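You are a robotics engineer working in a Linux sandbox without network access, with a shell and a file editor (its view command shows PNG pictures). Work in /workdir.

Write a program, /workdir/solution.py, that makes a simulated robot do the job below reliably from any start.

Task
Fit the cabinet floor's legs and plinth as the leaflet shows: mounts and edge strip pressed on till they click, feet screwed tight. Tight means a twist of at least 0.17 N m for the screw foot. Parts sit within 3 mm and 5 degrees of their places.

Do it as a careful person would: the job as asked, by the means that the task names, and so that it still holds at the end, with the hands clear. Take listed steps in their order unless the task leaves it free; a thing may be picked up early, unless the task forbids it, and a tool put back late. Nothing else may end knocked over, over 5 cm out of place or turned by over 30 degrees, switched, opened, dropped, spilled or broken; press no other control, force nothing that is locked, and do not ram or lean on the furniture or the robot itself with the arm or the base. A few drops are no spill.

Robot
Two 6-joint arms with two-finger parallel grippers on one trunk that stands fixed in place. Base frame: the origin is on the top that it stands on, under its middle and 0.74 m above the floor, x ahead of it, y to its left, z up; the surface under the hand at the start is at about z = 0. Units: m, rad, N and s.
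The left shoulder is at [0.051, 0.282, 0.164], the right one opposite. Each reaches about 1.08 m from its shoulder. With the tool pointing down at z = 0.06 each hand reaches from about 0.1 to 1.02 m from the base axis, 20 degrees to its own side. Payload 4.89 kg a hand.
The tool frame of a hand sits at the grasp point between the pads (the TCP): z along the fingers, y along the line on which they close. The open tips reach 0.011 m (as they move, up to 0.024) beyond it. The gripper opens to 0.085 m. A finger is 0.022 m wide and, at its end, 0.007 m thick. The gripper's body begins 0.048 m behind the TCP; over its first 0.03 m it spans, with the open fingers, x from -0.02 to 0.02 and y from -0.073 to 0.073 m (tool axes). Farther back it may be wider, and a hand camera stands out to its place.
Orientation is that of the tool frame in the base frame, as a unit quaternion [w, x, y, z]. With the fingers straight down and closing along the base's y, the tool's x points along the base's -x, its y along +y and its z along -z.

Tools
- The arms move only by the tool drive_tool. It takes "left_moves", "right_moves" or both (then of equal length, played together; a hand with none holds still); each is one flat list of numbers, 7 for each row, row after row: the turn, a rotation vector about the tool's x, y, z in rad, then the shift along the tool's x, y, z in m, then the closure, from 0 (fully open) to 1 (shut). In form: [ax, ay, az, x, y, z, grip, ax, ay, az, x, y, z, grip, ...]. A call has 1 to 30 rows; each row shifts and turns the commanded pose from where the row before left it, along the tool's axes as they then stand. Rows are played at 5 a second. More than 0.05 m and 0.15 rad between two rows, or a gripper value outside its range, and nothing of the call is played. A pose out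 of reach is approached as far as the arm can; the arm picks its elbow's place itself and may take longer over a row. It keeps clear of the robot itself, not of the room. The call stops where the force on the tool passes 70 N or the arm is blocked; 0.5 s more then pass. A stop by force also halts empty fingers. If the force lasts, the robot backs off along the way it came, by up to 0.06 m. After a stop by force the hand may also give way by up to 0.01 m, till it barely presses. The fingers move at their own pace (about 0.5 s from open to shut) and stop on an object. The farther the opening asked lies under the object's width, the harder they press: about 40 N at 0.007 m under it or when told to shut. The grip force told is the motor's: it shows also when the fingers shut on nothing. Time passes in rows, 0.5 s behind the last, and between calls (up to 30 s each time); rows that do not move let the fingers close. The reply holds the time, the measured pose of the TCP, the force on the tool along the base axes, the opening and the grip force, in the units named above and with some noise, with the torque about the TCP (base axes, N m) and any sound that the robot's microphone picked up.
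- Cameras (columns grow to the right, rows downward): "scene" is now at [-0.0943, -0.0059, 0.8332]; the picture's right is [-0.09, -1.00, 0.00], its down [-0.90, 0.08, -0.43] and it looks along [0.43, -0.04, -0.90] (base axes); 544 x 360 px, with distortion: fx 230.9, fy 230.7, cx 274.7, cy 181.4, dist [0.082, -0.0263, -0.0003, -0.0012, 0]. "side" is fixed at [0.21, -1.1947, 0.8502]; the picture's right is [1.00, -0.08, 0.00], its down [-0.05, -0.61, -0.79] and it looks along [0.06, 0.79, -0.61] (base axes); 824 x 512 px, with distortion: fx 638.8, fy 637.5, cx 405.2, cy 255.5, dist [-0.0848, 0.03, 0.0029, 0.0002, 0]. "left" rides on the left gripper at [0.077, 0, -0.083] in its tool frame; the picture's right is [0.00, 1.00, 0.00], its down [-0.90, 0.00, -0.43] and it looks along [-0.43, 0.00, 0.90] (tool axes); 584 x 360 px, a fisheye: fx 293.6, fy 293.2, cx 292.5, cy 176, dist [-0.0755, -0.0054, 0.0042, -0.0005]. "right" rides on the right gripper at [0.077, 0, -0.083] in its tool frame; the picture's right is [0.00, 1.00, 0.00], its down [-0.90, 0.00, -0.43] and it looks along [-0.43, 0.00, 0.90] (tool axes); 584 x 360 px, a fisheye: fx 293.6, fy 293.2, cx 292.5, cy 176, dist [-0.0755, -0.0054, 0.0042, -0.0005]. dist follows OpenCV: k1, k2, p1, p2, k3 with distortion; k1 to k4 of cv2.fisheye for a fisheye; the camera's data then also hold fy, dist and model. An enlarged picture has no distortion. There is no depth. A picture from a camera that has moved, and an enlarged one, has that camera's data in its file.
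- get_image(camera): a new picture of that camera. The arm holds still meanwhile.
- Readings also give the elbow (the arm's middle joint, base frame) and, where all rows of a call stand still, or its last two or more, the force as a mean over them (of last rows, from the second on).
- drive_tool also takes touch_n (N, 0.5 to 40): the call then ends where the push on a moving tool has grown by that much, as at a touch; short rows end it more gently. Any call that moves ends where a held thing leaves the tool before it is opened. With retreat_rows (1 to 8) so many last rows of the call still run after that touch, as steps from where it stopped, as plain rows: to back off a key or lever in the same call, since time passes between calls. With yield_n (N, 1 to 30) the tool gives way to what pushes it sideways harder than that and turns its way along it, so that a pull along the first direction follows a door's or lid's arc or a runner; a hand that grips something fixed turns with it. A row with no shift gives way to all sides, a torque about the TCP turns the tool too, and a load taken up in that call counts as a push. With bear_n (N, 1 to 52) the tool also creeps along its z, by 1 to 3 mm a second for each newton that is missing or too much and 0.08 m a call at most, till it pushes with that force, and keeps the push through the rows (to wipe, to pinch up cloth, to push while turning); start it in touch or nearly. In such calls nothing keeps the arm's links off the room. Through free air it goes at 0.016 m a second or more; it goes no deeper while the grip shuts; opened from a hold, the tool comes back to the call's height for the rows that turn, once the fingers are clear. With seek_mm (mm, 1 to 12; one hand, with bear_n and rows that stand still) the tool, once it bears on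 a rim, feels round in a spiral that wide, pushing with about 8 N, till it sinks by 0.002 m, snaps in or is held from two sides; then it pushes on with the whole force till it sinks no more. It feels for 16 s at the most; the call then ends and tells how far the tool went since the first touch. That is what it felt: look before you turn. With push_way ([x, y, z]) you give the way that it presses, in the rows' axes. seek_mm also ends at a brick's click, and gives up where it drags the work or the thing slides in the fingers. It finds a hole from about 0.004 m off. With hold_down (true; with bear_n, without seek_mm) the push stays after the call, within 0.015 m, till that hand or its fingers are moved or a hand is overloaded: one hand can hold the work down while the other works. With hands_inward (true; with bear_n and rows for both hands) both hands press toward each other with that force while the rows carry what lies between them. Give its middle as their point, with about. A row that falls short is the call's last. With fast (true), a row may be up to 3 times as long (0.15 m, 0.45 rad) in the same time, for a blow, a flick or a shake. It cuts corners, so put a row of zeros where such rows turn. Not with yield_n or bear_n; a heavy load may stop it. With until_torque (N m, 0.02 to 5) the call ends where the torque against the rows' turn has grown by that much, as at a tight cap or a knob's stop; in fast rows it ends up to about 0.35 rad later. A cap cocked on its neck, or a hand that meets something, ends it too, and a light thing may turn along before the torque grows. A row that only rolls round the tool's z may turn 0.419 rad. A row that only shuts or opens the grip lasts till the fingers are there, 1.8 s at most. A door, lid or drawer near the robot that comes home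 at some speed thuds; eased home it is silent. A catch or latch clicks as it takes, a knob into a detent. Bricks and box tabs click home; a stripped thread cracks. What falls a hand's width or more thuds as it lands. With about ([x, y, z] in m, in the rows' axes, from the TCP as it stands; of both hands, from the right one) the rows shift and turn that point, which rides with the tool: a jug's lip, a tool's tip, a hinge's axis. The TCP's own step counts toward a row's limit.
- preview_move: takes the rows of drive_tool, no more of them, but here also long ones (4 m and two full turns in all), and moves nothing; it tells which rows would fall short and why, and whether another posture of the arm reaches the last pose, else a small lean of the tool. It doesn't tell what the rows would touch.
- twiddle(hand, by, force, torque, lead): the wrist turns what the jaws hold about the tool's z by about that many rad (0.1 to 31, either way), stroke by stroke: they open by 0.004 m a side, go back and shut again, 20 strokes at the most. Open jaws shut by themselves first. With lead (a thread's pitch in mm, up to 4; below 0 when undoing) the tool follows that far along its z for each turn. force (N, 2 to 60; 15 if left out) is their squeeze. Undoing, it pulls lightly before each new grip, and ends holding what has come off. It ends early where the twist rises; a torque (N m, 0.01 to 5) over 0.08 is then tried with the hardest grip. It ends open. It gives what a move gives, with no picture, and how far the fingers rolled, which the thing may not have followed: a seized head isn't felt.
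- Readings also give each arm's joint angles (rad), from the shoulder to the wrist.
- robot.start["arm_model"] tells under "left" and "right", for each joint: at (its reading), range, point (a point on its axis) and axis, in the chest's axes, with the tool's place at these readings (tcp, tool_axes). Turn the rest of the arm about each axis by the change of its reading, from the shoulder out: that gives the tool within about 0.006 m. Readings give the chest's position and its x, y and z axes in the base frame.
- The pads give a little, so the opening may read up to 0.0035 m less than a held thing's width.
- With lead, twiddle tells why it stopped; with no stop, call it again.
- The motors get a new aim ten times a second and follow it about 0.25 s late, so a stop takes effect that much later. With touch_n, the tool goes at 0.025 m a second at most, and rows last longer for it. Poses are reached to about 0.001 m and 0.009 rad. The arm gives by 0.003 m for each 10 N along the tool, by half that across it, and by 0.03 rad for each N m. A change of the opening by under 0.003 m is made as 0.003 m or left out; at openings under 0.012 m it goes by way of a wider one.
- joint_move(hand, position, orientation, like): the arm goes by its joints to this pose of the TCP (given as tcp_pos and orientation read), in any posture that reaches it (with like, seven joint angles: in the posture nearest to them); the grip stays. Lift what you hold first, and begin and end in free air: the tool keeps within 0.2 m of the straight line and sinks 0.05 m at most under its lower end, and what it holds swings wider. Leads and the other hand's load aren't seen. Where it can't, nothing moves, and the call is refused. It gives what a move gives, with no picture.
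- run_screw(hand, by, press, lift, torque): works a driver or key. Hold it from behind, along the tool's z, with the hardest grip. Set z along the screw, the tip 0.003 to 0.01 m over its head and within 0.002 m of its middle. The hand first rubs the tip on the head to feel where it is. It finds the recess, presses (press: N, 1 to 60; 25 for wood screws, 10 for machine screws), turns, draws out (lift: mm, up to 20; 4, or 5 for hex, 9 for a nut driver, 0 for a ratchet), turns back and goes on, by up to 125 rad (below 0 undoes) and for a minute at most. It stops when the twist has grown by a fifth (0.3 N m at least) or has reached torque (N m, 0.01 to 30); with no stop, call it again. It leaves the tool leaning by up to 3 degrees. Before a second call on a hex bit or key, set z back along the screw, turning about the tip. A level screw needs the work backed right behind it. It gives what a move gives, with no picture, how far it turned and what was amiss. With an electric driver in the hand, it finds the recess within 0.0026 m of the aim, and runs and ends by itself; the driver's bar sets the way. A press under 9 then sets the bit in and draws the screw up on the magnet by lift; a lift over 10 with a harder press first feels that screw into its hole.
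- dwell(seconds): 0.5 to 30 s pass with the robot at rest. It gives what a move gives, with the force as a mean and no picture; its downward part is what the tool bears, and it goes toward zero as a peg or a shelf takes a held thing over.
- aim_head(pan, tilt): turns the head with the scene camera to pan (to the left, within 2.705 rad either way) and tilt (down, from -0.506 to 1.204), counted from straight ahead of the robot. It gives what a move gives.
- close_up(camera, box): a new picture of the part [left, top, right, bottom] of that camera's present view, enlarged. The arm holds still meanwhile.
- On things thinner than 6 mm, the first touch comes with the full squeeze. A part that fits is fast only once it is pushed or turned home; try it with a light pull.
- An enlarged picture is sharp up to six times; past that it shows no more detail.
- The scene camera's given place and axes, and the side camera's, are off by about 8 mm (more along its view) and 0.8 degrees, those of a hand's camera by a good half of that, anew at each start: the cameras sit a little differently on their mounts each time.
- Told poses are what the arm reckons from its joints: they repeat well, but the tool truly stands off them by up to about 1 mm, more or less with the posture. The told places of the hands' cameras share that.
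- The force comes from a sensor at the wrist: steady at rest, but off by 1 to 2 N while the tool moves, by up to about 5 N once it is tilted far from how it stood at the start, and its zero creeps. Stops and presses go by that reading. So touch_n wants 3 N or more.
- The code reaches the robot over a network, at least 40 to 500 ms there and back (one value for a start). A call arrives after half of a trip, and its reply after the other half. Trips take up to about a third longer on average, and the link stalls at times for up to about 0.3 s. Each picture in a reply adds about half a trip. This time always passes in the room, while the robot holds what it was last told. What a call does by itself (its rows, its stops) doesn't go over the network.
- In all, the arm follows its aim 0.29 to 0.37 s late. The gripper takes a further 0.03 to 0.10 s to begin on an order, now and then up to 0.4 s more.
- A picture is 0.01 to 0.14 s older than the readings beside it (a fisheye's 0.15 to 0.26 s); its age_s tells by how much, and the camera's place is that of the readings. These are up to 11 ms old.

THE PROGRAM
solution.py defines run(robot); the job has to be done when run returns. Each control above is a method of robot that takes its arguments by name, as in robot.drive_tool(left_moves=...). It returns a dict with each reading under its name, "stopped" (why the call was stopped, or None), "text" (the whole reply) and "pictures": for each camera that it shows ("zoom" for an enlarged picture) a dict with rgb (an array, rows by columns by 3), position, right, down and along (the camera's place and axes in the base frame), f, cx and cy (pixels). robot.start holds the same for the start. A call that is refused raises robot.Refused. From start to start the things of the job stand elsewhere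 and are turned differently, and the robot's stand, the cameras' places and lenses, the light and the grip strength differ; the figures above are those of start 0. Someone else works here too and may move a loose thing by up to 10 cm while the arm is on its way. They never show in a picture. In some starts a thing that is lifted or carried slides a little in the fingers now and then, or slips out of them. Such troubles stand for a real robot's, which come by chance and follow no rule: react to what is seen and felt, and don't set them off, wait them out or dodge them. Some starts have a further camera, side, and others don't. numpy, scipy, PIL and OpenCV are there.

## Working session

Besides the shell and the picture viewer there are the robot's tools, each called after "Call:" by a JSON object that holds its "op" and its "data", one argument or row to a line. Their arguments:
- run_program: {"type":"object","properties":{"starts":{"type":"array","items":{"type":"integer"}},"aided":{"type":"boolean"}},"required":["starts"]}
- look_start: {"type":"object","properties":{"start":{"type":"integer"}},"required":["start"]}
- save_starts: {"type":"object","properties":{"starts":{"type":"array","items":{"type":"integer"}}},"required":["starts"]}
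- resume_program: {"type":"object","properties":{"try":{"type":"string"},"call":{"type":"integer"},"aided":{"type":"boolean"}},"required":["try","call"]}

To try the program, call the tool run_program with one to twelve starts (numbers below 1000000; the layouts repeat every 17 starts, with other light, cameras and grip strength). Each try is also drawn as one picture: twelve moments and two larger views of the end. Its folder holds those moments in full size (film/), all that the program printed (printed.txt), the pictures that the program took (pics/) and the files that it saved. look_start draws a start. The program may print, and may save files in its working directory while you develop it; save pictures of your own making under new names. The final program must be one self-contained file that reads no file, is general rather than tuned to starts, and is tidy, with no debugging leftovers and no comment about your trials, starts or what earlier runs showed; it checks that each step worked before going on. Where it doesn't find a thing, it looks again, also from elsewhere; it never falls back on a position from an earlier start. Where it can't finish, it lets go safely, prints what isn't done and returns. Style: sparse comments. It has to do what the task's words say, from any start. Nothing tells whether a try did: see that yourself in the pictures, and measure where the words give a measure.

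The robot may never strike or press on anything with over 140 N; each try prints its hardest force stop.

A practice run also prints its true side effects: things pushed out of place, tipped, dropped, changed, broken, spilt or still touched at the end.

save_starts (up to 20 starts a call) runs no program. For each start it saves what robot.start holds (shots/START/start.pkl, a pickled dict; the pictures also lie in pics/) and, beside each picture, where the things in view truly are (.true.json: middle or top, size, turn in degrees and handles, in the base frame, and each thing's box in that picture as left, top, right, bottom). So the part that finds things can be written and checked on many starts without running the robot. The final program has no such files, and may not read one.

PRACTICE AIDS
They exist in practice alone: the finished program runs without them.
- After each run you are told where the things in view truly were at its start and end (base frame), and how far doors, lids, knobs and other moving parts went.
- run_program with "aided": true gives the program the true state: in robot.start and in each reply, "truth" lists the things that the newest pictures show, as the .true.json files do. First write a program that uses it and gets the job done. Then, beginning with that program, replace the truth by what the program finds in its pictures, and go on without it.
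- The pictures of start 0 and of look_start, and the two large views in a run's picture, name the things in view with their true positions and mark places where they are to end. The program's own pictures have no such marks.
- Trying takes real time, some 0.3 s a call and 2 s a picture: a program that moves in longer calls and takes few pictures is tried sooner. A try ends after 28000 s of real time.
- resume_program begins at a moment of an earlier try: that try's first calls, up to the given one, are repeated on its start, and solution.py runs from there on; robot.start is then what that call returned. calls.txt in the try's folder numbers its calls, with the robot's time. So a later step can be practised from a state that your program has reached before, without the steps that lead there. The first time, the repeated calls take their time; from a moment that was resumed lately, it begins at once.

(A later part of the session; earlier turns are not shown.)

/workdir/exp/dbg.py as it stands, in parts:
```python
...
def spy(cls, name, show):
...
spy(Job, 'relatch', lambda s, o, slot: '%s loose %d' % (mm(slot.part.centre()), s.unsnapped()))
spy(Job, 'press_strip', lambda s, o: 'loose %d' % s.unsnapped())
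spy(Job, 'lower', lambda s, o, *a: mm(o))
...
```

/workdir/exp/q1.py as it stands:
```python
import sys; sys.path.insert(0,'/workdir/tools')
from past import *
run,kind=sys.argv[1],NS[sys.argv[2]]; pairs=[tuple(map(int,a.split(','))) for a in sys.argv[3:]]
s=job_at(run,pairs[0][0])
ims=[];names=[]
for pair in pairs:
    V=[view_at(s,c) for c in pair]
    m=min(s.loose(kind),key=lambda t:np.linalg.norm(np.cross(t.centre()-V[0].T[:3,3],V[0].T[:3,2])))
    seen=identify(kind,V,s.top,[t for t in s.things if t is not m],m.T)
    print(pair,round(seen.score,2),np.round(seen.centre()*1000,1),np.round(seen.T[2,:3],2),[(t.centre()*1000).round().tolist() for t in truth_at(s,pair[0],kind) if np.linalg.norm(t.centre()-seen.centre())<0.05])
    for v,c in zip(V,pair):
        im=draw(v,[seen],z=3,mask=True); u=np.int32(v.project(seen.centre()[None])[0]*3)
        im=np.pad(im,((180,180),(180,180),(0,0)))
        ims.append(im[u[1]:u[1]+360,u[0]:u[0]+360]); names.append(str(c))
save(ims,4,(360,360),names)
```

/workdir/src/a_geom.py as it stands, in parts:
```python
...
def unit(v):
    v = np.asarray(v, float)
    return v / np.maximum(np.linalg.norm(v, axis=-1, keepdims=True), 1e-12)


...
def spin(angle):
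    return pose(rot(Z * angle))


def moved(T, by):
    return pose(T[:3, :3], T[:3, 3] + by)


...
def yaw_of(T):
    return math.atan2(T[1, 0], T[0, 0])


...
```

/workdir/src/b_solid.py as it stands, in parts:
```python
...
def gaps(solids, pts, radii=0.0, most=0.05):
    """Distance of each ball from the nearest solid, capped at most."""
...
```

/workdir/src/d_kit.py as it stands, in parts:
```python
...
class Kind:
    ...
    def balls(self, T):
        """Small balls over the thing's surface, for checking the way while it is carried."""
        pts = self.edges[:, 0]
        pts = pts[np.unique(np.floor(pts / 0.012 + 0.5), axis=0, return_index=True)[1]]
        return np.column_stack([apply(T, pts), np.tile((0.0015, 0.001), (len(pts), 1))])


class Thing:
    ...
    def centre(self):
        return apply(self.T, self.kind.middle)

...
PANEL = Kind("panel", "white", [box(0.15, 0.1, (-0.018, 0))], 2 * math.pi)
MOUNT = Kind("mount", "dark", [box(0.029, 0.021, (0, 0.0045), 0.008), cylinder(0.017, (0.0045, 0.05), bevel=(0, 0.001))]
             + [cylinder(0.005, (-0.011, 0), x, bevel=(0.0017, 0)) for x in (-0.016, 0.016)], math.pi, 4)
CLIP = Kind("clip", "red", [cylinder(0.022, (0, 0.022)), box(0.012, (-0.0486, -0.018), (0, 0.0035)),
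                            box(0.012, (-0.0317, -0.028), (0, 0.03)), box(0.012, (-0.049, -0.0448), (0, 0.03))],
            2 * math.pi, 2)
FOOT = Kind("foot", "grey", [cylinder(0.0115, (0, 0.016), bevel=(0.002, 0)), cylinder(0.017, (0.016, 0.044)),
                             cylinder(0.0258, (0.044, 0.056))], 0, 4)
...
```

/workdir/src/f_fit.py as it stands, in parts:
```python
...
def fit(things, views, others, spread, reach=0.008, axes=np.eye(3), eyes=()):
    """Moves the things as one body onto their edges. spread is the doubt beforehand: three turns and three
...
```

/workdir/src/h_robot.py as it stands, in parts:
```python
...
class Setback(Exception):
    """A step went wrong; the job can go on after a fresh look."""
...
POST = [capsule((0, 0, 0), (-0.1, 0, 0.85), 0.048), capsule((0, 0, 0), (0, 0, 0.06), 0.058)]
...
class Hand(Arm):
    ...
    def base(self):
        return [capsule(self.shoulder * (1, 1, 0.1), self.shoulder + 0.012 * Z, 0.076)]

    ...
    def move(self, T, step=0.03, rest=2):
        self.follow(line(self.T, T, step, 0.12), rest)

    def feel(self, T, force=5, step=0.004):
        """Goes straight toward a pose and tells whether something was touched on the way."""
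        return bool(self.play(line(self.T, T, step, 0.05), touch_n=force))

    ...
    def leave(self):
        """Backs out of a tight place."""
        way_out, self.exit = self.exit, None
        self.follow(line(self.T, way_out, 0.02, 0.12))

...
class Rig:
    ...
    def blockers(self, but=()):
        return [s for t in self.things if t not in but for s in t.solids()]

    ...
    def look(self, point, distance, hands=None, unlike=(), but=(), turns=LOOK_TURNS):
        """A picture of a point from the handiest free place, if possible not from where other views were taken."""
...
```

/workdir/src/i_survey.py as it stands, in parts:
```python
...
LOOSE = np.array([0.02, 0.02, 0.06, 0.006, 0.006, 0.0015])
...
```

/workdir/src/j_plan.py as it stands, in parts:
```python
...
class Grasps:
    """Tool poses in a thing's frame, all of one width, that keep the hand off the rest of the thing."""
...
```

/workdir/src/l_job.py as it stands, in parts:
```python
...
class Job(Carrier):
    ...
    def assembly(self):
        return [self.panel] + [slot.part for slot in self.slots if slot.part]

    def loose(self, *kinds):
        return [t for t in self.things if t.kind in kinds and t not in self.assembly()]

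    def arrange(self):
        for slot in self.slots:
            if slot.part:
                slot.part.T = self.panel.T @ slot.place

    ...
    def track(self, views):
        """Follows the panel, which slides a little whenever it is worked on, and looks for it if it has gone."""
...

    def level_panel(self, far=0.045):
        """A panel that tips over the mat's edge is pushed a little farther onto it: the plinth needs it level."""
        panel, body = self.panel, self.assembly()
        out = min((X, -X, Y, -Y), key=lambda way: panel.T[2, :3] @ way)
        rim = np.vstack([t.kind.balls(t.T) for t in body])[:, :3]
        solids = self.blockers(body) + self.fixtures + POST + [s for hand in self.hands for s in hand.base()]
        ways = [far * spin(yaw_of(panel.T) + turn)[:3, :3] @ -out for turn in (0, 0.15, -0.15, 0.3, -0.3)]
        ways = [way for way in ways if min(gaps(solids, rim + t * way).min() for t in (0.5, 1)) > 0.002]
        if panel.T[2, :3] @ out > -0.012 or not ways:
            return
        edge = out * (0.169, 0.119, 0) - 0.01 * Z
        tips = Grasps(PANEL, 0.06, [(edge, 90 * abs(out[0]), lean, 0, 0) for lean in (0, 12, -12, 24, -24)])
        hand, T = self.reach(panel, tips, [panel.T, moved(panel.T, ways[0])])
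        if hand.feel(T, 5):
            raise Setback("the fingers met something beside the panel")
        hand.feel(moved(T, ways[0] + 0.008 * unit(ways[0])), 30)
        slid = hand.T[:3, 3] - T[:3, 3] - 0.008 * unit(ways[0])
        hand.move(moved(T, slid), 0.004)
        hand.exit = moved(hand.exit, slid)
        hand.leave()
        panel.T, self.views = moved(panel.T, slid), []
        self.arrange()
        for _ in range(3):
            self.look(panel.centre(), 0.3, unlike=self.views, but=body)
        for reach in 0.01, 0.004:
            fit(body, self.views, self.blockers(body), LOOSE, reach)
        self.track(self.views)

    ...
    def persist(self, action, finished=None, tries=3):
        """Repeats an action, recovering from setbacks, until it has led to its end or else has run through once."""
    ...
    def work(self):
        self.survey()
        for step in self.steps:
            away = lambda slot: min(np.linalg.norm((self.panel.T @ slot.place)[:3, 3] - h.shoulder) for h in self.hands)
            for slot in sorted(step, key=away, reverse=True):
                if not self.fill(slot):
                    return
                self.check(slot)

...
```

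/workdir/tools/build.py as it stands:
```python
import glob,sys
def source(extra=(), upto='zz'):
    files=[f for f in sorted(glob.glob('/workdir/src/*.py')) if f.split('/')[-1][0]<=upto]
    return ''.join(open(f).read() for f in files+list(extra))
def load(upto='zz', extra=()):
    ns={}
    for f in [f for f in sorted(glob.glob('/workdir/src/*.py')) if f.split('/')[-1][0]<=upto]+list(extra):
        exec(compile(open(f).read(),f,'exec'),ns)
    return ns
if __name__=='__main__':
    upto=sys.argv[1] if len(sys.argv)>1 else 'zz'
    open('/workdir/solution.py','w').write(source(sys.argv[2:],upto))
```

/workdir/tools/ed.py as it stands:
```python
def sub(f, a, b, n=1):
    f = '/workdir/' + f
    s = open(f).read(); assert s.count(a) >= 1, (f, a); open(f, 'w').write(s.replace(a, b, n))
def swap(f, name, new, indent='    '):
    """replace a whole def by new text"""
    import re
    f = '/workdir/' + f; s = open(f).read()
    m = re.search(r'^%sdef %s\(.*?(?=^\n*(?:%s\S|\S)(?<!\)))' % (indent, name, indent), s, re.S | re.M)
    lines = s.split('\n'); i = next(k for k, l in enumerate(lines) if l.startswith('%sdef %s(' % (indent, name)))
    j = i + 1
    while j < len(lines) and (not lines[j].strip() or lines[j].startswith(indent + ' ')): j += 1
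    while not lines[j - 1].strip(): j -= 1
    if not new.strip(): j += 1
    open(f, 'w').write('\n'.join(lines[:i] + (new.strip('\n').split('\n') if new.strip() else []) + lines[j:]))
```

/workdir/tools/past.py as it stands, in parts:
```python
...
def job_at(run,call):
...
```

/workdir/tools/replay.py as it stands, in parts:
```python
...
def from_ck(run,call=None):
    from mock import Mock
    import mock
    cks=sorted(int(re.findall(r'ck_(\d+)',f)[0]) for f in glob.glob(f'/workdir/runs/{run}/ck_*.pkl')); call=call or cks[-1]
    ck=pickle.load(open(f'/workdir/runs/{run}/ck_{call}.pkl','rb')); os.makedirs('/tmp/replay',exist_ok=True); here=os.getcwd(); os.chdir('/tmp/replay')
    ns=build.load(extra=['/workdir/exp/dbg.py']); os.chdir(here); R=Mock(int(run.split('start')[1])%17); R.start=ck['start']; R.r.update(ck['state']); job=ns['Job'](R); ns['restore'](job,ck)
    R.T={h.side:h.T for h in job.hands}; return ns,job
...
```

Call:
{"op": "run_program", "data": {
  "starts": [2,9],
  "aided": true
}}

```text
start 2: the program ran to its end; ended at 162 s after 56 calls; force stops 0; side effects: none; picture: runs/035_start2/film.png
truly, at the start (base frame, m): cabinet floor panel middle [0.199, 0.16, 0.012], turned -84.0 degrees; plinth clip middle [0.546, 0.557, 0.015], turned 31.0 degrees; plinth clip middle [0.51, -0.227, 0.015], turned 22.0 degrees; plinth board middle [0.34, 0.36, 0.047], turned 0.0 degrees; leg mount middle [0.387, 0.245, 0.023], turned -96.0 degrees; screw foot middle [0.403, 0.472, 0.028], turned 117.0 degrees; leg mount middle [0.145, -0.176, 0.02], turned -82.0 degrees; screw foot middle [0.229, -0.292, 0.028], turned -164.0 degrees; leg mount middle [0.174, 0.549, 0.02], turned 49.0 degrees; screw foot middle [0.472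, 0.297, 0.028], turned 107.0 degrees; leg mount middle [0.438, 0.102, 0.023], turned -3.0 degrees; screw foot middle [0.34, -0.335, 0.028], turned -26.0 degrees; plinth edge strip middle [0.351, -0.07, 0.008], turned -2.0 degrees; leaflet middle [0.629, 0.091, 0.133], turned -93.0 degrees
truly, at the end (base frame, m): cabinet floor panel middle [0.237, 0.163, 0.012], turned -84.0 degrees; plinth clip middle [0.546, 0.557, 0.015], turned 31.0 degrees; plinth clip middle [0.51, -0.227, 0.015], turned 22.0 degrees; plinth board middle [0.34, 0.36, 0.047], turned 0.0 degrees; leg mount middle [0.387, 0.245, 0.023], turned -96.0 degrees; screw foot middle [0.403, 0.472, 0.028], turned 117.0 degrees; leg mount middle [0.145, -0.176, 0.02], turned -82.0 degrees; screw foot middle [0.229, -0.292, 0.028], turned -164.0 degrees; leg mount middle [0.174, 0.549, 0.02], turned 49.0 degrees; screw foot middle [0.472, 0.297, 0.028], turned 107.0 degrees; leg mount middle [0.438, 0.102, 0.023], turned -3.0 degrees; screw foot middle [0.34, -0.335, 0.028], turned -26.0 degrees; plinth edge strip middle [0.351, -0.07, 0.008], turned -2.0 degrees
Not done: a mount is not fitted; a mount is not fitted; a mount is not fitted; a mount is not fitted; a clip is not fitted; a clip is not fitted; a foot is not fitted; a foot is not fitted; a foot is not fitted; a foot is not fitted; a board is not fitted; a strip is not fitted

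start 9: the program ran to its end; ended at 187 s after 62 calls; force stops 0; side effects: none; picture: runs/035_start9/film.png
truly, at the start (base frame, m): cabinet floor panel middle [0.213, -0.012, 0.012], turned -95.0 degrees; plinth clip middle [0.461, 0.332, 0.015], turned 176.0 degrees; plinth clip middle [0.406, -0.275, 0.015], turned -170.0 degrees; plinth board middle [0.34, 0.21, 0.047], turned 0.0 degrees; leg mount middle [0.285, 0.437, 0.02], turned 81.0 degrees; screw foot middle [0.359, 0.523, 0.028], turned -53.0 degrees; leg mount middle [0.484, -0.392, 0.02], turned -178.0 degrees; screw foot middle [0.249, -0.49, 0.028], turned -116.0 degrees; leg mount middle [0.345, 0.29, 0.044], turned -90.0 degrees; screw foot middle [0.606, 0.337, 0.028], turned 129.0 degrees; leg mount middle [0.451, -0.005, 0.021], turned 122.0 degrees; screw foot middle [0.411, -0.368, 0.02], turned 133.0 degrees; plinth edge strip middle [0.34, -0.21, 0.008], turned 0.0 degrees; leaflet middle [0.637, 0.03, 0.133], turned -85.0 degrees
truly, at the end (base frame, m): cabinet floor panel middle [0.288, -0.016, 0.012], turned -94.0 degrees; plinth clip middle [0.461, 0.332, 0.015], turned 176.0 degrees; plinth clip middle [0.406, -0.275, 0.015], turned -170.0 degrees; plinth board middle [0.34, 0.21, 0.047], turned 0.0 degrees; leg mount middle [0.285, 0.437, 0.02], turned 81.0 degrees; screw foot middle [0.359, 0.523, 0.028], turned -53.0 degrees; leg mount middle [0.484, -0.392, 0.02], turned -178.0 degrees; screw foot middle [0.249, -0.49, 0.028], turned -116.0 degrees; leg mount middle [0.345, 0.29, 0.044], turned -90.0 degrees; screw foot middle [0.606, 0.337, 0.028], turned 129.0 degrees; leg mount middle [0.451, -0.005, 0.021], turned 122.0 degrees; screw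 foot middle [0.411, -0.368, 0.02], turned 133.0 degrees; plinth edge strip middle [0.34, -0.21, 0.008], turned 0.0 degrees
Not done: a mount is not fitted; a mount is not fitted; a mount is not fitted; a mount is not fitted; a clip is not fitted; a clip is not fitted; a foot is not fitted; a foot is not fitted; a foot is not fitted; a foot is not fitted; a board is not fitted; a strip is not fitted
```

```bash
cd /workdir && for r in 2 9; do sed -n '/BEFORE/,$p' runs/035_start$r/log.txt | cut -c1-200; done
```

```text
  131 #42 > BEFORE (198.3,160.2,20.2) [-0.025 -0.001  1.   ] err (-0.5,0.2,-0.8) yaw -0.3 tilt 1.4/1
  139 #45      l {'touch_n': 5} 7 p (79.4,148.5,25.6) F [-0.2, 0.1, 1.3] T [-0.02, -0.03, 0.01] gap 0.0605 q5 1.107  
  142 #46      l {'touch_n': 30} 13 p (126.4,153.2,27.6) F [-6.2, -0.2, 2.5] T [-0.01, -0.02, 0.03] gap 0.0605 q5 0.934  
  148 #50 look (237.3,164.2,12.4) True 
  153 #52 look (237.3,164.2,12.4) True 
  156 #54 look (237.3,164.2,12.4) True 
  156 #54 follow_panel True err (0.0,0.5,-0.4) yaw -0.3 tilt 0.1/0 at (237.0,163.5,20.6) -84.3 
  156 #54 > AFTER (237.0,163.5,20.6) [-0.002 -0.001  1.   ] err (0.0,0.5,-0.4) yaw -0.3 tilt 0.1/0
  162 #56 finish loose 0 
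  162 #56 cpu 35.76118767
  141 #46 > BEFORE (213.0,-12.2,20.3) [-0.03   0.002  1.   ] err (0.3,-0.2,-0.7) yaw 0.2 tilt 1.7/2
  156 #50      l {'touch_n': 5} 7 p (98.5,-2.7,25.7) F [0.0, -0.3, 0.0] T [0.03, 0.0, 0.0] gap 0.0604 q5 -2.166  
  161 #51      l {'touch_n': 30} 21 p (178.7,-8.4,26.0) F [-7.6, 0.5, 4.9] T [0.02, -0.04, -0.04] gap 0.0604 q5 -2.311  
  170 #56 look (285.8,-17.4,11.7) True 
  175 #58 look (285.8,-17.4,11.7) True 
  180 #60 look (285.8,-17.4,11.7) True 
  180 #60 follow_panel True err (0.9,-0.5,-0.6) yaw -0.5 tilt 0.2/0 at (288.9,-16.5,20.4) -94.5 
  180 #60 > AFTER (288.9,-16.5,20.4) [-0.003  0.001  1.   ] err (0.9,-0.5,-0.6) yaw -0.5 tilt 0.2/0
  187 #62 finish loose 0 
  187 #62 cpu 36.445820456
```

```bash
cd /workdir && python - <<'E'
import sys; sys.path[:0]=['tools']
from ed import *
swap('src/l_job.py','level_panel','''
    def low_side(self, afresh):
        """The side to which the panel tips, in its own frame, or None if it lies level."""
        if afresh:
            self.views, body = [], self.assembly()
            for _ in range(3):
                self.look(self.panel.centre(), 0.3, unlike=self.views, but=body)
            for reach in 0.01, 0.004:
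                fit(body, self.views, self.blockers(body), LOOSE, reach)
            self.track(self.views)
        side = min((X, -X, Y, -Y), key=lambda way: self.panel.T[2, :3] @ way)
        return side if self.panel.T[2, :3] @ side < -0.012 else None

    def free_slide(self, side):
        """The longest shift of the panel away from one of its sides that leaves room for the other things."""
        rim = np.vstack([t.kind.balls(t.T) for t in self.assembly()])[:, :3]
        solids = self.blockers(self.assembly()) + self.fixtures + POST + [s for h in self.hands for s in h.base()]
        small = [s for t in self.loose(MOUNT, CLIP, FOOT) for s in t.solids()]
        ways = [far * spin(yaw_of(self.panel.T) + turn)[:3, :3] @ -side
                for far in (0.08, 0.06, 0.045) for turn in (0, 0.15, -0.15, 0.3, -0.3)]
        return next((way for way in ways if gaps(small, rim + way).min() > 0.03
                     and min(gaps(solids, rim + t * way).min() for t in (0.5, 1)) > 0.002), None)

    def level_panel(self):
        """A panel that tips over the mat's edge is pushed onto the mat, for the plinth needs it level."""
        for afresh in False, True:
            side = self.low_side(afresh)
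            way = None if side is None else self.free_slide(side)
            if way is None:
                return
        edge, gap = side * (0.169, 0.119, 0) - 0.01 * Z, 0.008 * unit(way)
        tips = Grasps(PANEL, 0.06, [(edge, 90 * abs(side[0]), lean, 0, 0) for lean in (0, 12, -12, 24, -24)])
        hand, T = self.reach(self.panel, tips, [self.panel.T, moved(self.panel.T, way / 2)])
        if hand.feel(T, 5):
            raise Setback("the fingers met something beside the panel")
        hand.feel(moved(T, gap + way), 30)
        slid = hand.T[:3, 3] - T[:3, 3] - gap
        self.panel.T, hand.exit = moved(self.panel.T, slid), moved(hand.exit, slid)
        self.arrange()
        hand.move(moved(T, slid), 0.004)
        hand.leave()
        self.low_side(True)
''')
sub('src/l_job.py','''        for step in self.steps:
            away =''','''        for step in self.steps:
            if not self.board.done:
                self.persist(self.level_panel)
            away =''')
sub('exp/dbg.py',"spy(Job, 'press_strip'","spy(Job, 'low_side', lambda s, o, a: '' if o is None and not a else '%s %s' % (o, np.round(s.up, 3)))\nspy(Job, 'level_panel', lambda s, o: '')\nspy(Job, 'press_strip'")
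E
cat > exp/m2.py <<'E'
import sys; sys.path[:0]=['/workdir/tools']
from past import *
for run,call in ('031_start2',100),('031_start9',100),('031_start2',200),('031_start2',230),('031_start9',900):
    s=job_at(run,call); print(run,[int(k.done) for k in s.slots], s.free_slide(-Y))
    def go(hand,T,later=()): print(hand.side,np.round(T[:3,2:].T,3)); raise Setback('x')
    s.go=go; ls=s.low_side; s.low_side=lambda a: ls(False)
    try: s.level_panel(); print('nothing')
    except Setback as e: print(e)
E
python tools/build.py zz exp/dbg.py; OMP_NUM_THREADS=1 python exp/m2.py; OMP_NUM_THREADS=1 python exp/q1.py 031_start6 MOUNT 161,164 173,175
```

```text
031_start2 [0, 0, 0, 1, 0, 0, 0, 0, 0, 0, 0, 0] None
nothing
031_start9 [0, 0, 1, 0, 0, 0, 0, 0, 0, 0, 0, 0] [ 0.0598 -0.0054  0.    ]
right [[-0.188  0.014 -0.982]
 [ 0.098 -0.001  0.107]]
x
031_start2 [1, 1, 1, 1, 0, 1, 0, 0, 0, 0, 0, 0] [0.0796 0.0081 0.    ]
left [[ 0.02   0.004 -1.   ]
 [ 0.079  0.149  0.108]]
x
031_start2 [1, 1, 1, 1, 1, 1, 0, 0, 0, 0, 0, 0] [0.0796 0.0079 0.    ]
left [[ 0.018 -0.    -1.   ]
 [ 0.08   0.149  0.108]]
x
031_start9 [1, 1, 1, 1, 1, 1, 1, 0, 1, 1, 0, 0] [ 0.0798 -0.0063  0.    ]
left [[-0.174  0.011 -0.985]
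 [ 0.096 -0.002  0.105]]
x
(161, 164) 0.85 [ 368.8 -282.5   25.2] [ 0.4  -0.87 -0.3 ] [[368.0, -282.0, 25.0]]
(173, 175) 0.76 [ 369.3 -295.8   31.4] [-0.09  0.69  0.72] [[365.0, -282.0, 25.0]]
```

Call:
{"op": "run_program", "data": {
  "starts": [2,3,6,7,9,12,14,15,16,18,27,28],
  "aided": true
}}

```text
start 2: the program ran to its end; ended at 1110 s after 507 calls; force stops 0; side effects: none; picture: runs/036_start2/film.png
truly, at the start (base frame, m): cabinet floor panel middle [0.199, 0.16, 0.012], turned -84.0 degrees; plinth clip middle [0.546, 0.557, 0.015], turned 31.0 degrees; plinth clip middle [0.51, -0.227, 0.015], turned 22.0 degrees; plinth board middle [0.34, 0.36, 0.047], turned 0.0 degrees; leg mount middle [0.387, 0.245, 0.023], turned -96.0 degrees; screw foot middle [0.403, 0.472, 0.028], turned 117.0 degrees; leg mount middle [0.145, -0.176, 0.02], turned -82.0 degrees; screw foot middle [0.229, -0.292, 0.028], turned -164.0 degrees; leg mount middle [0.174, 0.549, 0.02], turned 49.0 degrees; screw foot middle [0.472, 0.297, 0.028], turned 107.0 degrees; leg mount middle [0.438, 0.102, 0.023], turned -3.0 degrees; screw foot middle [0.34, -0.335, 0.028], turned -26.0 degrees; plinth edge strip middle [0.351, -0.07, 0.008], turned -2.0 degrees; leaflet middle [0.629, 0.091, 0.133], turned -93.0 degrees
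truly, at the end (base frame, m): cabinet floor panel middle [0.276, 0.167, 0.012], turned -84.0 degrees; plinth clip middle [0.221, 0.055, 0.041], turned -84.0 degrees; plinth clip middle [0.198, 0.264, 0.041], turned -84.0 degrees; plinth board middle [0.185, 0.157, 0.069], turned -84.0 degrees; leg mount middle [0.317, 0.277, 0.041], turned -85.0 degrees; screw foot middle [0.317, 0.277, 0.083], turned 88.0 degrees; leg mount middle [0.236, 0.057, 0.041], turned -84.0 degrees; screw foot middle [0.213, 0.266, 0.083], turned -106.0 degrees; leg mount middle [0.213, 0.266, 0.041], turned 95.0 degrees; screw foot middle [0.339, 0.068, 0.083], turned 152.0 degrees; leg mount middle [0.339, 0.068, 0.041], turned -85.0 degrees; screw foot middle [0.236, 0.057, 0.083], turned 57.0 degrees; plinth edge strip middle [0.185, 0.157, 0.103], turned -84.0 degrees
All parts are fitted.

start 3: the program ran to its end; ended at 970 s after 489 calls; force stops 0; side effects: none; picture: runs/036_start3/film.png
truly, at the start (base frame, m): cabinet floor panel middle [0.33, -0.15, 0.012], turned -90.0 degrees; plinth clip middle [0.301, 0.325, 0.015], turned -139.0 degrees; plinth clip middle [0.465, -0.544, 0.015], turned 109.0 degrees; plinth board middle [0.34, 0.06, 0.047], turned 0.0 degrees; leg mount middle [0.51, 0.215, 0.02], turned 164.0 degrees; screw foot middle [0.158, 0.271, 0.028], turned 123.0 degrees; leg mount middle [0.204, -0.392, 0.02], turned 107.0 degrees; screw foot middle [0.192, -0.505, 0.028], turned 116.0 degrees; leg mount middle [0.172, 0.176, 0.02], turned 108.0 degrees; screw foot middle [0.421, 0.327, 0.028], turned 90.0 degrees; leg mount middle [0.504, -0.415, 0.02], turned 149.0 degrees; screw foot middle [0.31, -0.657, 0.028],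 turned 92.0 degrees; plinth edge strip middle [0.34, -0.359, 0.008], turned 0.0 degrees; leaflet middle [0.63, -0.078, 0.133], turned -93.0 degrees; taped screw carton middle [0.71, -0.7, 0.03], turned -98.0 degrees
truly, at the end (base frame, m): cabinet floor panel middle [0.329, -0.15, 0.012], turned -90.0 degrees; plinth clip middle [0.262, -0.045, 0.041], turned -91.0 degrees; plinth clip middle [0.261, -0.255, 0.041], turned -91.0 degrees; plinth board middle [0.237, -0.149, 0.069], turned -90.0 degrees; leg mount middle [0.381, -0.046, 0.041], turned 89.0 degrees; screw foot middle [0.277, -0.045, 0.083], turned 93.0 degrees; leg mount middle [0.277, -0.045, 0.041], turned 89.0 degrees; screw foot middle [0.277, -0.255, 0.083], turned -108.0 degrees; leg mount middle [0.277, -0.255, 0.041], turned 89.0 degrees; screw foot middle [0.381, -0.256, 0.083], turned 49.0 degrees; leg mount middle [0.381, -0.256, 0.041], turned -91.0 degrees; screw foot middle [0.381, -0.046, 0.083], turned -157.0 degrees; plinth edge strip middle [0.237, -0.149, 0.103], turned 90.0 degrees
Setback: the left arm was held up (stopped in row 11 (left hand): the held thing left the tool; the commanded pose is now the measured one)
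All parts are fitted.

start 6: the program ran to its end; ended at 480 s after 195 calls; force stops 0; side effects: none; picture: runs/036_start6/film.png
truly, at the start (base frame, m): cabinet floor panel middle [0.304, -0.064, 0.012], turned 91.0 degrees; plinth clip middle [0.546, 0.259, 0.015], turned 160.0 degrees; plinth clip middle [0.448, -0.534, 0.015], turned 84.0 degrees; plinth board middle [0.29, 0.11, 0.047], turned 0.0 degrees; leg mount middle [0.112, 0.286, 0.02], turned -47.0 degrees; screw foot middle [0.105, 0.188, 0.02], turned -83.0 degrees; leg mount middle [0.368, -0.283, 0.025], turned 102.0 degrees; screw foot middle [0.08, -0.549, 0.02], turned -100.0 degrees; leg mount middle [0.11, 0.082, 0.02], turned -165.0 degrees; screw foot middle [0.35, 0.299, 0.028], turned 17.0 degrees; leg mount middle [0.248, -0.324, 0.034], turned -102.0 degrees; screw foot middle [0.393, -0.393, 0.028], turned 103.0 degrees; plinth edge strip middle [0.29, -0.31, 0.008], turned 0.0 degrees; leaflet middle [0.601, -0.079, 0.133], turned -97.0 degrees; taped screw carton middle [0.66, -0.65, 0.03], turned -98.0 degrees
truly, at the end (base frame, m): cabinet floor panel middle [0.304, -0.064, 0.012], turned 91.0 degrees; plinth clip middle [0.546, 0.259, 0.015], turned 160.0 degrees; plinth clip middle [0.448, -0.534, 0.015], turned 84.0 degrees; plinth board middle [0.29, 0.11, 0.047], turned 0.0 degrees; leg mount middle [0.358, -0.168, 0.041], turned 91.0 degrees; screw foot middle [0.105, 0.188, 0.02], turned -83.0 degrees; leg mount middle [0.368, -0.283, 0.025], turned 102.0 degrees; screw foot middle [0.08, -0.549, 0.02], turned -100.0 degrees; leg mount middle [0.354, 0.042, 0.041], turned -89.0 degrees; screw foot middle [0.35, 0.299, 0.028],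 turned 17.0 degrees; leg mount middle [0.25, 0.04, 0.041], turned -89.0 degrees; screw foot middle [0.393, -0.393, 0.028], turned 103.0 degrees; plinth edge strip middle [0.29, -0.31, 0.007], turned 0.0 degrees
Setback: no way was found to move a mount
Setback: no way was found to move a mount
Setback: no way was found to move a mount
Setback: no way was found to move a mount
Setback: no way was found to move a mount
Setback: no way was found to move a mount
Setback: no way was found to move a mount
Setback: no way was found to move a mount
Setback: no way was found to move a mount
Setback: no way was found to move a mount
Not done: a mount is not fitted; a clip is not fitted; a clip is not fitted; a foot is not fitted; a foot is not fitted; a foot is not fitted; a foot is not fitted; a board is not fitted; a strip is not fitted

start 7: the program ran to its end; ended at 1064 s after 522 calls; force stops 0; side effects: none; picture: runs/036_start7/film.png
truly, at the start (base frame, m): cabinet floor panel middle [0.31, -0.11, 0.012], turned -170.0 degrees; plinth clip middle [0.545, 0.216, 0.015], turned 54.0 degrees; plinth clip middle [0.622, -0.477, 0.015], turned -73.0 degrees; plinth board middle [0.34, 0.06, 0.047], turned 0.0 degrees; leg mount middle [0.173, 0.253, 0.02], turned -129.0 degrees; screw foot middle [0.091, 0.105, 0.028], turned 98.0 degrees; leg mount middle [0.445, -0.578, 0.02], turned -4.0 degrees; screw foot middle [0.288, -0.288, 0.031], turned 1.0 degrees; leg mount middle [0.414, 0.138, 0.02], turned -144.0 degrees; screw foot middle [0.294, 0.341, 0.028], turned -86.0 degrees; leg mount middle [0.218, -0.387, 0.027], turned -53.0 degrees; screw foot middle [0.366, -0.595, 0.028], turned 65.0 degrees; plinth edge strip middle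 [0.34, -0.36, 0.008], turned 0.0 degrees; leaflet middle [0.634, -0.212, 0.133], turned -93.0 degrees; taped screw carton middle [0.71, -0.7, 0.03], turned -98.0 degrees
truly, at the end (base frame, m): cabinet floor panel middle [0.308, -0.112, 0.012], turned -170.0 degrees; plinth clip middle [0.401, -0.028, 0.041], turned -171.0 degrees; plinth clip middle [0.194, -0.063, 0.041], turned -171.0 degrees; plinth board middle [0.293, -0.021, 0.069], turned 10.0 degrees; leg mount middle [0.403, -0.043, 0.041], turned -171.0 degrees; screw foot middle [0.213, -0.18, 0.083], turned 81.0 degrees; leg mount middle [0.421, -0.145, 0.041], turned -171.0 degrees; screw foot middle [0.403, -0.043, 0.083], turned 43.0 degrees; leg mount middle [0.196, -0.078, 0.041], turned -171.0 degrees; screw foot middle [0.196, -0.078, 0.083], turned -150.0 degrees; leg mount middle [0.213, -0.18, 0.041], turned -171.0 degrees; screw foot middle [0.421, -0.145, 0.083], turned 144.0 degrees; plinth edge strip middle [0.293, -0.021, 0.103], turned 10.0 degrees
All parts are fitted.

start 9: the program ran to its end; ended at 1299 s after 564 calls; force stops 0; side effects: none; picture: runs/036_start9/film.png
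truly, at the start (base frame, m): cabinet floor panel middle [0.213, -0.012, 0.012], turned -95.0 degrees; plinth clip middle [0.461, 0.332, 0.015], turned 176.0 degrees; plinth clip middle [0.406, -0.275, 0.015], turned -170.0 degrees; plinth board middle [0.34, 0.21, 0.047], turned 0.0 degrees; leg mount middle [0.285, 0.437, 0.02], turned 81.0 degrees; screw foot middle [0.359, 0.523, 0.028], turned -53.0 degrees; leg mount middle [0.484, -0.392, 0.02], turned -178.0 degrees; screw foot middle [0.249, -0.49, 0.028], turned -116.0 degrees; leg mount middle [0.345, 0.29, 0.044], turned -90.0 degrees; screw foot middle [0.606, 0.337, 0.028], turned 129.0 degrees; leg mount middle [0.451, -0.005, 0.021], turned 122.0 degrees; screw foot middle [0.411, -0.368, 0.02], turned 133.0 degrees; plinth edge strip middle [0.34, -0.21, 0.008], turned 0.0 degrees; leaflet middle [0.637, 0.03, 0.133], turned -85.0 degrees
truly, at the end (base frame, m): cabinet floor panel middle [0.272, -0.016, 0.012], turned -94.0 degrees; plinth clip middle [0.213, 0.094, 0.041], turned -95.0 degrees; plinth clip middle [0.197, -0.115, 0.041], turned -95.0 degrees; plinth board middle [0.18, -0.009, 0.069], turned -94.0 degrees; leg mount middle [0.212, -0.117, 0.041], turned -95.0 degrees; screw foot middle [0.212, -0.117, 0.083], turned 61.0 degrees; leg mount middle [0.315, -0.125, 0.041], turned -96.0 degrees; screw foot middle [0.315, -0.125, 0.083], turned -5.0 degrees; leg mount middle [0.332, 0.085, 0.041], turned -96.0 degrees; screw foot middle [0.332, 0.085, 0.083], turned 96.0 degrees; leg mount middle [0.228, 0.093, 0.041], turned 85.0 degrees; screw foot middle [0.228, 0.093, 0.083], turned -55.0 degrees; plinth edge strip middle [0.18, -0.009, 0.103], turned 86.0 degrees
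All parts are fitted.

start 12: the program ran to its end; ended at 1035 s after 516 calls; force stops 0; side effects: none; picture: runs/036_start12/film.png
truly, at the start (base frame, m): cabinet floor panel middle [0.33, 0.15, 0.012], turned -90.0 degrees; plinth clip middle [0.511, 0.425, 0.015], turned -34.0 degrees; plinth clip middle [0.047, -0.116, 0.015], turned 84.0 degrees; plinth board middle [0.34, 0.36, 0.047], turned 0.0 degrees; leg mount middle [0.255, 0.44, 0.044], turned -90.0 degrees; screw foot middle [0.146, 0.522, 0.028], turned -165.0 degrees; leg mount middle [0.469, -0.246, 0.02], turned -100.0 degrees; screw foot middle [0.34, -0.299, 0.028], turned 30.0 degrees; leg mount middle [0.147, 0.176, 0.02], turned -23.0 degrees; screw foot middle [0.406, 0.524, 0.028], turned -165.0 degrees; leg mount middle [0.437, -0.183, 0.02], turned -37.0 degrees; screw foot middle [0.345, -0.225, 0.036], turned -90.0 degrees; plinth edge strip middle [0.327, -0.058, 0.008], turned 0.0 degrees; leaflet middle [0.622, 0.08, 0.133], turned -92.0 degrees; taped screw carton middle [0.71, -0.4, 0.03], turned -98.0 degrees
truly, at the end (base frame, m): cabinet floor panel middle [0.329, 0.15, 0.012], turned -90.0 degrees; plinth clip middle [0.262, 0.045, 0.041], turned -91.0 degrees; plinth clip middle [0.262, 0.255, 0.041], turned -90.0 degrees; plinth board middle [0.238, 0.149, 0.069], turned -90.0 degrees; leg mount middle [0.382, 0.045, 0.041], turned 89.0 degrees; screw foot middle [0.277, 0.255, 0.083], turned 103.0 degrees; leg mount middle [0.277, 0.255, 0.041], turned -91.0 degrees; screw foot middle [0.278, 0.045, 0.083], turned 85.0 degrees; leg mount middle [0.278, 0.045, 0.041], turned -91.0 degrees; screw foot middle [0.381, 0.255, 0.083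], turned 158.0 degrees; leg mount middle [0.381, 0.255, 0.041], turned -91.0 degrees; screw foot middle [0.382, 0.045, 0.083], turned -53.0 degrees; plinth edge strip middle [0.237, 0.149, 0.103], turned 90.0 degrees
All parts are fitted.

start 14: the program ran to its end; ended at 993 s after 498 calls; force stops 0; side effects: none; picture: runs/036_start14/film.png
truly, at the start (base frame, m): cabinet floor panel middle [0.247, -0.074, 0.012], turned -28.0 degrees; plinth clip middle [0.511, 0.215, 0.015], turned -133.0 degrees; plinth clip middle [0.245, -0.576, 0.015], turned -118.0 degrees; plinth board middle [0.34, 0.11, 0.047], turned 0.0 degrees; leg mount middle [0.186, 0.153, 0.02], turned 26.0 degrees; screw foot middle [0.117, 0.302, 0.028], turned -81.0 degrees; leg mount middle [0.527, -0.374, 0.02], turned 97.0 degrees; screw foot middle [0.477, -0.462, 0.028], turned 83.0 degrees; leg mount middle [0.345, 0.19, 0.044], turned -90.0 degrees; screw foot middle [0.293, 0.366, 0.028], turned 169.0 degrees; leg mount middle [0.27, -0.284, 0.028], turned -19.0 degrees; screw foot middle [0.419, -0.403, 0.02], turned 83.0 degrees; plinth edge strip middle [0.256, -0.316, 0.008], turned 7.0 degrees; leaflet middle [0.642, -0.11, 0.133], turned -85.0 degrees
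truly, at the end (base frame, m): cabinet floor panel middle [0.247, -0.074, 0.012], turned -27.0 degrees; plinth clip middle [0.123, -0.086, 0.041], turned -28.0 degrees; plinth clip middle [0.309, -0.182, 0.041], turned -28.0 degrees; plinth board middle [0.205, -0.156, 0.069], turned -27.0 degrees; leg mount middle [0.13, -0.072, 0.041], turned -28.0 degrees; screw foot middle [0.13, -0.072, 0.083], turned -62.0 degrees; leg mount middle [0.316, -0.169, 0.041], turned -28.0 degrees; screw foot middle [0.364, -0.076, 0.083], turned 142.0 degrees; leg mount middle [0.364, -0.076, 0.041], turned -28.0 degrees; screw foot middle [0.178, 0.02, 0.083], turned 96.0 degrees; leg mount middle [0.178, 0.02, 0.041], turned 152.0 degrees; screw foot middle [0.316, -0.169, 0.083], turned -154.0 degrees; plinth edge strip middle [0.205, -0.156, 0.103], turned -27.0 degrees
All parts are fitted.

start 15: the program ran to its end; ended at 1351 s after 612 calls; force stops 0; side effects: none; picture: runs/036_start15/film.png
truly, at the start (base frame, m): cabinet floor panel middle [0.332, 0.142, 0.012], turned 0.0 degrees; plinth clip middle [0.304, 0.627, 0.015], turned 137.0 degrees; plinth clip middle [0.485, -0.154, 0.015], turned 96.0 degrees; plinth board middle [0.34, 0.36, 0.047], turned 0.0 degrees; leg mount middle [0.255, 0.44, 0.044], turned -90.0 degrees; screw foot middle [0.187, 0.542, 0.028], turned 108.0 degrees; leg mount middle [0.3, -0.067, 0.02], turned 60.0 degrees; screw foot middle [0.345, -0.324, 0.028], turned -7.0 degrees; leg mount middle [0.146, 0.313, 0.02], turned -143.0 degrees; screw foot middle [0.468, 0.492, 0.028], turned 6.0 degrees; leg mount middle [0.194, -0.211, 0.02], turned 11.0 degrees; screw foot middle [0.401, -0.053, 0.028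], turned -8.0 degrees; plinth edge strip middle [0.157, -0.148, 0.008], turned 81.0 degrees; taped screw carton middle [0.71, -0.4, 0.03], turned -98.0 degrees
truly, at the end (base frame, m): cabinet floor panel middle [0.332, 0.141, 0.012], turned 0.0 degrees; plinth clip middle [0.227, 0.073, 0.041], turned 0.0 degrees; plinth clip middle [0.437, 0.075, 0.041], turned 0.0 degrees; plinth board middle [0.331, 0.05, 0.069], turned -180.0 degrees; leg mount middle [0.437, 0.09, 0.041], turned 179.0 degrees; screw foot middle [0.437, 0.194, 0.083], turned 122.0 degrees; leg mount middle [0.437, 0.194, 0.041], turned 179.0 degrees; screw foot middle [0.227, 0.089, 0.083], turned 36.0 degrees; leg mount middle [0.227, 0.089, 0.041], turned 180.0 degrees; screw foot middle [0.227, 0.193, 0.083], turned -48.0 degrees; leg mount middle [0.227, 0.193, 0.041], turned 179.0 degrees; screw foot middle [0.437, 0.09, 0.083], turned 14.0 degrees; plinth edge strip middle [0.331, 0.049, 0.103], turned 0.0 degrees
Setback: a foot is not where it was
Setback: the left arm was held up (stopped in row 6 (left hand): the held thing left the tool; the commanded pose is now the measured one)
Setback: the left arm found no free way
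All parts are fitted.

start 16: the program ran to its end; ended at 1288 s after 538 calls; force stops 0; side effects: none; picture: runs/036_start16/film.png
truly, at the start (base frame, m): cabinet floor panel middle [0.287, 0.015, 0.012], turned -2.0 degrees; plinth clip middle [0.493, 0.343, 0.015], turned -178.0 degrees; plinth clip middle [0.632, -0.239, 0.015], turned 61.0 degrees; plinth board middle [0.34, 0.26, 0.047], turned 0.0 degrees; leg mount middle [0.186, 0.388, 0.02], turned 122.0 degrees; screw foot middle [0.202, 0.504, 0.028], turned 99.0 degrees; leg mount middle [0.507, -0.243, 0.02], turned -50.0 degrees; screw foot middle [0.255, -0.384, 0.028], turned 47.0 degrees; leg mount middle [0.261, 0.177, 0.023], turned -82.0 degrees; screw foot middle [0.345, 0.425, 0.036], turned -90.0 degrees; leg mount middle [0.15, -0.184, 0.028], turned -155.0 degrees; screw foot middle [0.146, -0.266, 0.028], turned 165.0 degrees; plinth edge strip middle [0.276, -0.155, 0.008], turned -2.0 degrees; taped screw carton middle [0.71, -0.5, 0.03], turned -98.0 degrees; leaflet middle [0.617, 0.066, 0.133], turned -91.0 degrees
truly, at the end (base frame, m): cabinet floor panel middle [0.286, 0.013, 0.012], turned -2.0 degrees; plinth clip middle [0.389, -0.057, 0.042], turned -2.0 degrees; plinth clip middle [0.179, -0.05, 0.042], turned -2.0 degrees; plinth board middle [0.284, -0.08, 0.067], turned 178.0 degrees; leg mount middle [0.183, 0.069, 0.041], turned 178.0 degrees; screw foot middle [0.183, 0.069, 0.083], turned 111.0 degrees; leg mount middle [0.392, 0.061, 0.041], turned -2.0 degrees; screw foot middle [0.179, -0.035, 0.083], turned 82.0 degrees; leg mount middle [0.179, -0.035, 0.041], turned 177.0 degrees; screw foot middle [0.392, 0.061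, 0.083], turned -135.0 degrees; leg mount middle [0.389, -0.042, 0.041], turned 177.0 degrees; screw foot middle [0.389, -0.042, 0.083], turned -153.0 degrees; plinth edge strip middle [0.267, -0.158, 0.008], turned -1.0 degrees
Setback: the right arm was held up (stopped in row 7 (right hand): the held thing left the tool; the commanded pose is now the measured one)
Setback: no way was found to move a strip
Setback: no way was found to move a strip
Setback: no way was found to move a strip
Setback: no way was found to move a strip
Setback: no way was found to move a strip
Setback: no way was found to move a strip
Setback: no way was found to move a strip
Setback: no way was found to move a strip
Not done: a strip is not fitted

start 18: the program ran to its end; ended at 1136 s after 575 calls; force stops 0; side effects: none; picture: runs/036_start18/film.png
truly, at the start (base frame, m): cabinet floor panel middle [0.228, -0.171, 0.012], turned -13.0 degrees; plinth clip middle [0.479, 0.163, 0.015], turned 53.0 degrees; plinth clip middle [0.513, -0.504, 0.015], turned -83.0 degrees; plinth board middle [0.34, 0.06, 0.047], turned 0.0 degrees; leg mount middle [0.344, 0.301, 0.02], turned 1.0 degrees; screw foot middle [0.108, 0.225, 0.028], turned 17.0 degrees; leg mount middle [0.298, -0.362, 0.02], turned 89.0 degrees; screw foot middle [0.192, -0.579, 0.028], turned 51.0 degrees; leg mount middle [0.444, 0.28, 0.02], turned -171.0 degrees; screw foot middle [0.196, 0.158, 0.028], turned 142.0 degrees; leg mount middle [0.195, -0.359, 0.02], turned -73.0 degrees; screw foot middle [0.343, -0.594, 0.028], turned 52.0 degrees; plinth edge strip middle [0.488, -0.268, 0.008], turned -92.0 degrees; leaflet middle [0.633, -0.103, 0.133], turned -89.0 degrees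; taped screw carton middle [0.71, -0.7, 0.03], turned -98.0 degrees
truly, at the end (base frame, m): cabinet floor panel middle [0.229, -0.172, 0.012], turned -14.0 degrees; plinth clip middle [0.316, -0.262, 0.041], turned -14.0 degrees; plinth clip middle [0.111, -0.212, 0.041], turned -14.0 degrees; plinth board middle [0.208, -0.261, 0.069], turned -14.0 degrees; leg mount middle [0.14, -0.096, 0.041], turned -14.0 degrees; screw foot middle [0.319, -0.247, 0.083], turned -42.0 degrees; leg mount middle [0.319, -0.247, 0.041], turned 165.0 degrees; screw foot middle [0.115, -0.197, 0.083], turned -28.0 degrees; leg mount middle [0.344, -0.146, 0.041], turned -15.0 degrees; screw foot middle [0.344, -0.146, 0.083], turned 99.0 degrees; leg mount middle [0.115, -0.197, 0.041], turned 166.0 degrees; screw foot middle [0.14, -0.096, 0.083], turned 172.0 degrees; plinth edge strip middle [0.208, -0.261, 0.103], turned 166.0 degrees
Setback: the panel was not where it had been
All parts are fitted.

start 27: the program ran to its end; ended at 1278 s after 907 calls; force stops 0; side effects: none; picture: runs/036_start27/film.png
truly, at the start (base frame, m): cabinet floor panel middle [0.349, -0.161, 0.012], turned 100.0 degrees; plinth clip middle [0.489, 0.134, 0.015], turned 62.0 degrees; plinth clip middle [0.414, -0.456, 0.015], turned 173.0 degrees; plinth board middle [0.34, 0.06, 0.047], turned 0.0 degrees; leg mount middle [0.182, -0.133, 0.02], turned 99.0 degrees; screw foot middle [0.104, 0.086, 0.028], turned -134.0 degrees; leg mount middle [0.527, -0.458, 0.02], turned 119.0 degrees; screw foot middle [0.424, -0.598, 0.028], turned -77.0 degrees; leg mount middle [0.272, 0.295, 0.02], turned 61.0 degrees; screw foot middle [0.625, 0.13, 0.028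], turned 17.0 degrees; leg mount middle [0.184, -0.248, 0.02], turned 25.0 degrees; screw foot middle [0.152, -0.567, 0.028], turned -78.0 degrees; plinth edge strip middle [0.357, -0.374, 0.008], turned -6.0 degrees; leaflet middle [0.655, -0.186, 0.133], turned -91.0 degrees; taped screw carton middle [0.71, -0.7, 0.03], turned -98.0 degrees
truly, at the end (base frame, m): cabinet floor panel middle [0.349, -0.162, 0.012], turned 100.0 degrees; plinth clip middle [0.394, -0.047, 0.041], turned 100.0 degrees; plinth clip middle [0.433, -0.254, 0.041], turned 100.0 degrees; plinth board middle [0.34, 0.06, 0.047], turned 0.0 degrees; leg mount middle [0.381, -0.049, 0.041], turned 100.0 degrees; screw foot middle [0.279, -0.068, 0.083], turned -116.0 degrees; leg mount middle [0.419, -0.256, 0.041], turned -81.0 degrees; screw foot middle [0.253, -0.388, 0.036], turned -26.0 degrees; leg mount middle [0.279, -0.068, 0.041], turned -80.0 degrees; screw foot middle [0.381, -0.049, 0.083], turned -2.0 degrees; leg mount middle [0.316, -0.274, 0.041], turned 101.0 degrees; screw foot middle [0.419, -0.256, 0.083], turned 56.0 degrees; plinth edge strip middle [0.358, -0.37, 0.008], turned -7.0 degrees
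Setback: the left arm was held up (stopped in row 6 (left hand): the held thing left the tool; the commanded pose is now the measured one)
Setback: the right arm was held up (stopped in row 7 (right hand): the held thing left the tool; the commanded pose is now the measured one)
Setback: the mount has shifted too far in the fingers
Setback: the right arm was held up (stopped in row 6 (right hand): the held thing left the tool; the commanded pose is now the measured one)
Setback: a foot was not gripped well
Setback: a foot was not gripped well
Setback: a foot was not gripped well
Setback: a foot was not gripped well
Setback: a foot was not gripped well
Setback: a foot was not gripped well
Setback: a foot was not gripped well
Setback: a foot was not gripped well
Setback: a foot was not gripped well
Not done: a foot is not fitted; a board is not fitted; a strip is not fitted

start 28: the program ran to its end; ended at 1109 s after 517 calls; force stops 0; side effects: none; picture: runs/036_start28/film.png
truly, at the start (base frame, m): cabinet floor panel middle [0.296, 0.013, 0.012], turned 9.0 degrees; plinth clip middle [0.552, 0.356, 0.015], turned -49.0 degrees; plinth clip middle [0.498, -0.316, 0.015], turned 163.0 degrees; plinth board middle [0.34, 0.26, 0.047], turned 0.0 degrees; leg mount middle [0.276, 0.289, 0.045], turned 0.0 degrees; screw foot middle [0.201, 0.425, 0.028], turned 116.0 degrees; leg mount middle [0.243, -0.428, 0.02], turned 56.0 degrees; screw foot middle [0.355, -0.394, 0.028], turned -62.0 degrees; leg mount middle [0.309, 0.538, 0.02], turned 170.0 degrees; screw foot middle [0.402, 0.475, 0.028], turned 61.0 degrees; leg mount middle [0.17, -0.338, 0.02], turned -17.0 degrees; screw foot middle [0.556, -0.22, 0.028], turned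 167.0 degrees; plinth edge strip middle [0.225, -0.15, 0.008], turned 3.0 degrees; leaflet middle [0.649, 0.053, 0.133], turned -97.0 degrees
truly, at the end (base frame, m): cabinet floor panel middle [0.296, 0.013, 0.012], turned 9.0 degrees; plinth clip middle [0.411, -0.036, 0.041], turned 8.0 degrees; plinth clip middle [0.204, -0.069, 0.041], turned 8.0 degrees; plinth board middle [0.31, -0.077, 0.069], turned 9.0 degrees; leg mount middle [0.185, 0.048, 0.041], turned 8.0 degrees; screw foot middle [0.201, -0.055, 0.083], turned -177.0 degrees; leg mount middle [0.392, 0.081, 0.041], turned 9.0 degrees; screw foot middle [0.392, 0.081, 0.083], turned -17.0 degrees; leg mount middle [0.409, -0.021, 0.041], turned -172.0 degrees; screw foot middle [0.185, 0.048, 0.083], turned -10.0 degrees; leg mount middle [0.201, -0.055, 0.041], turned -172.0 degrees; screw foot middle [0.409, -0.021, 0.083], turned -179.0 degrees; plinth edge strip middle [0.31, -0.077, 0.103], turned 9.0 degrees
All parts are fitted.
```

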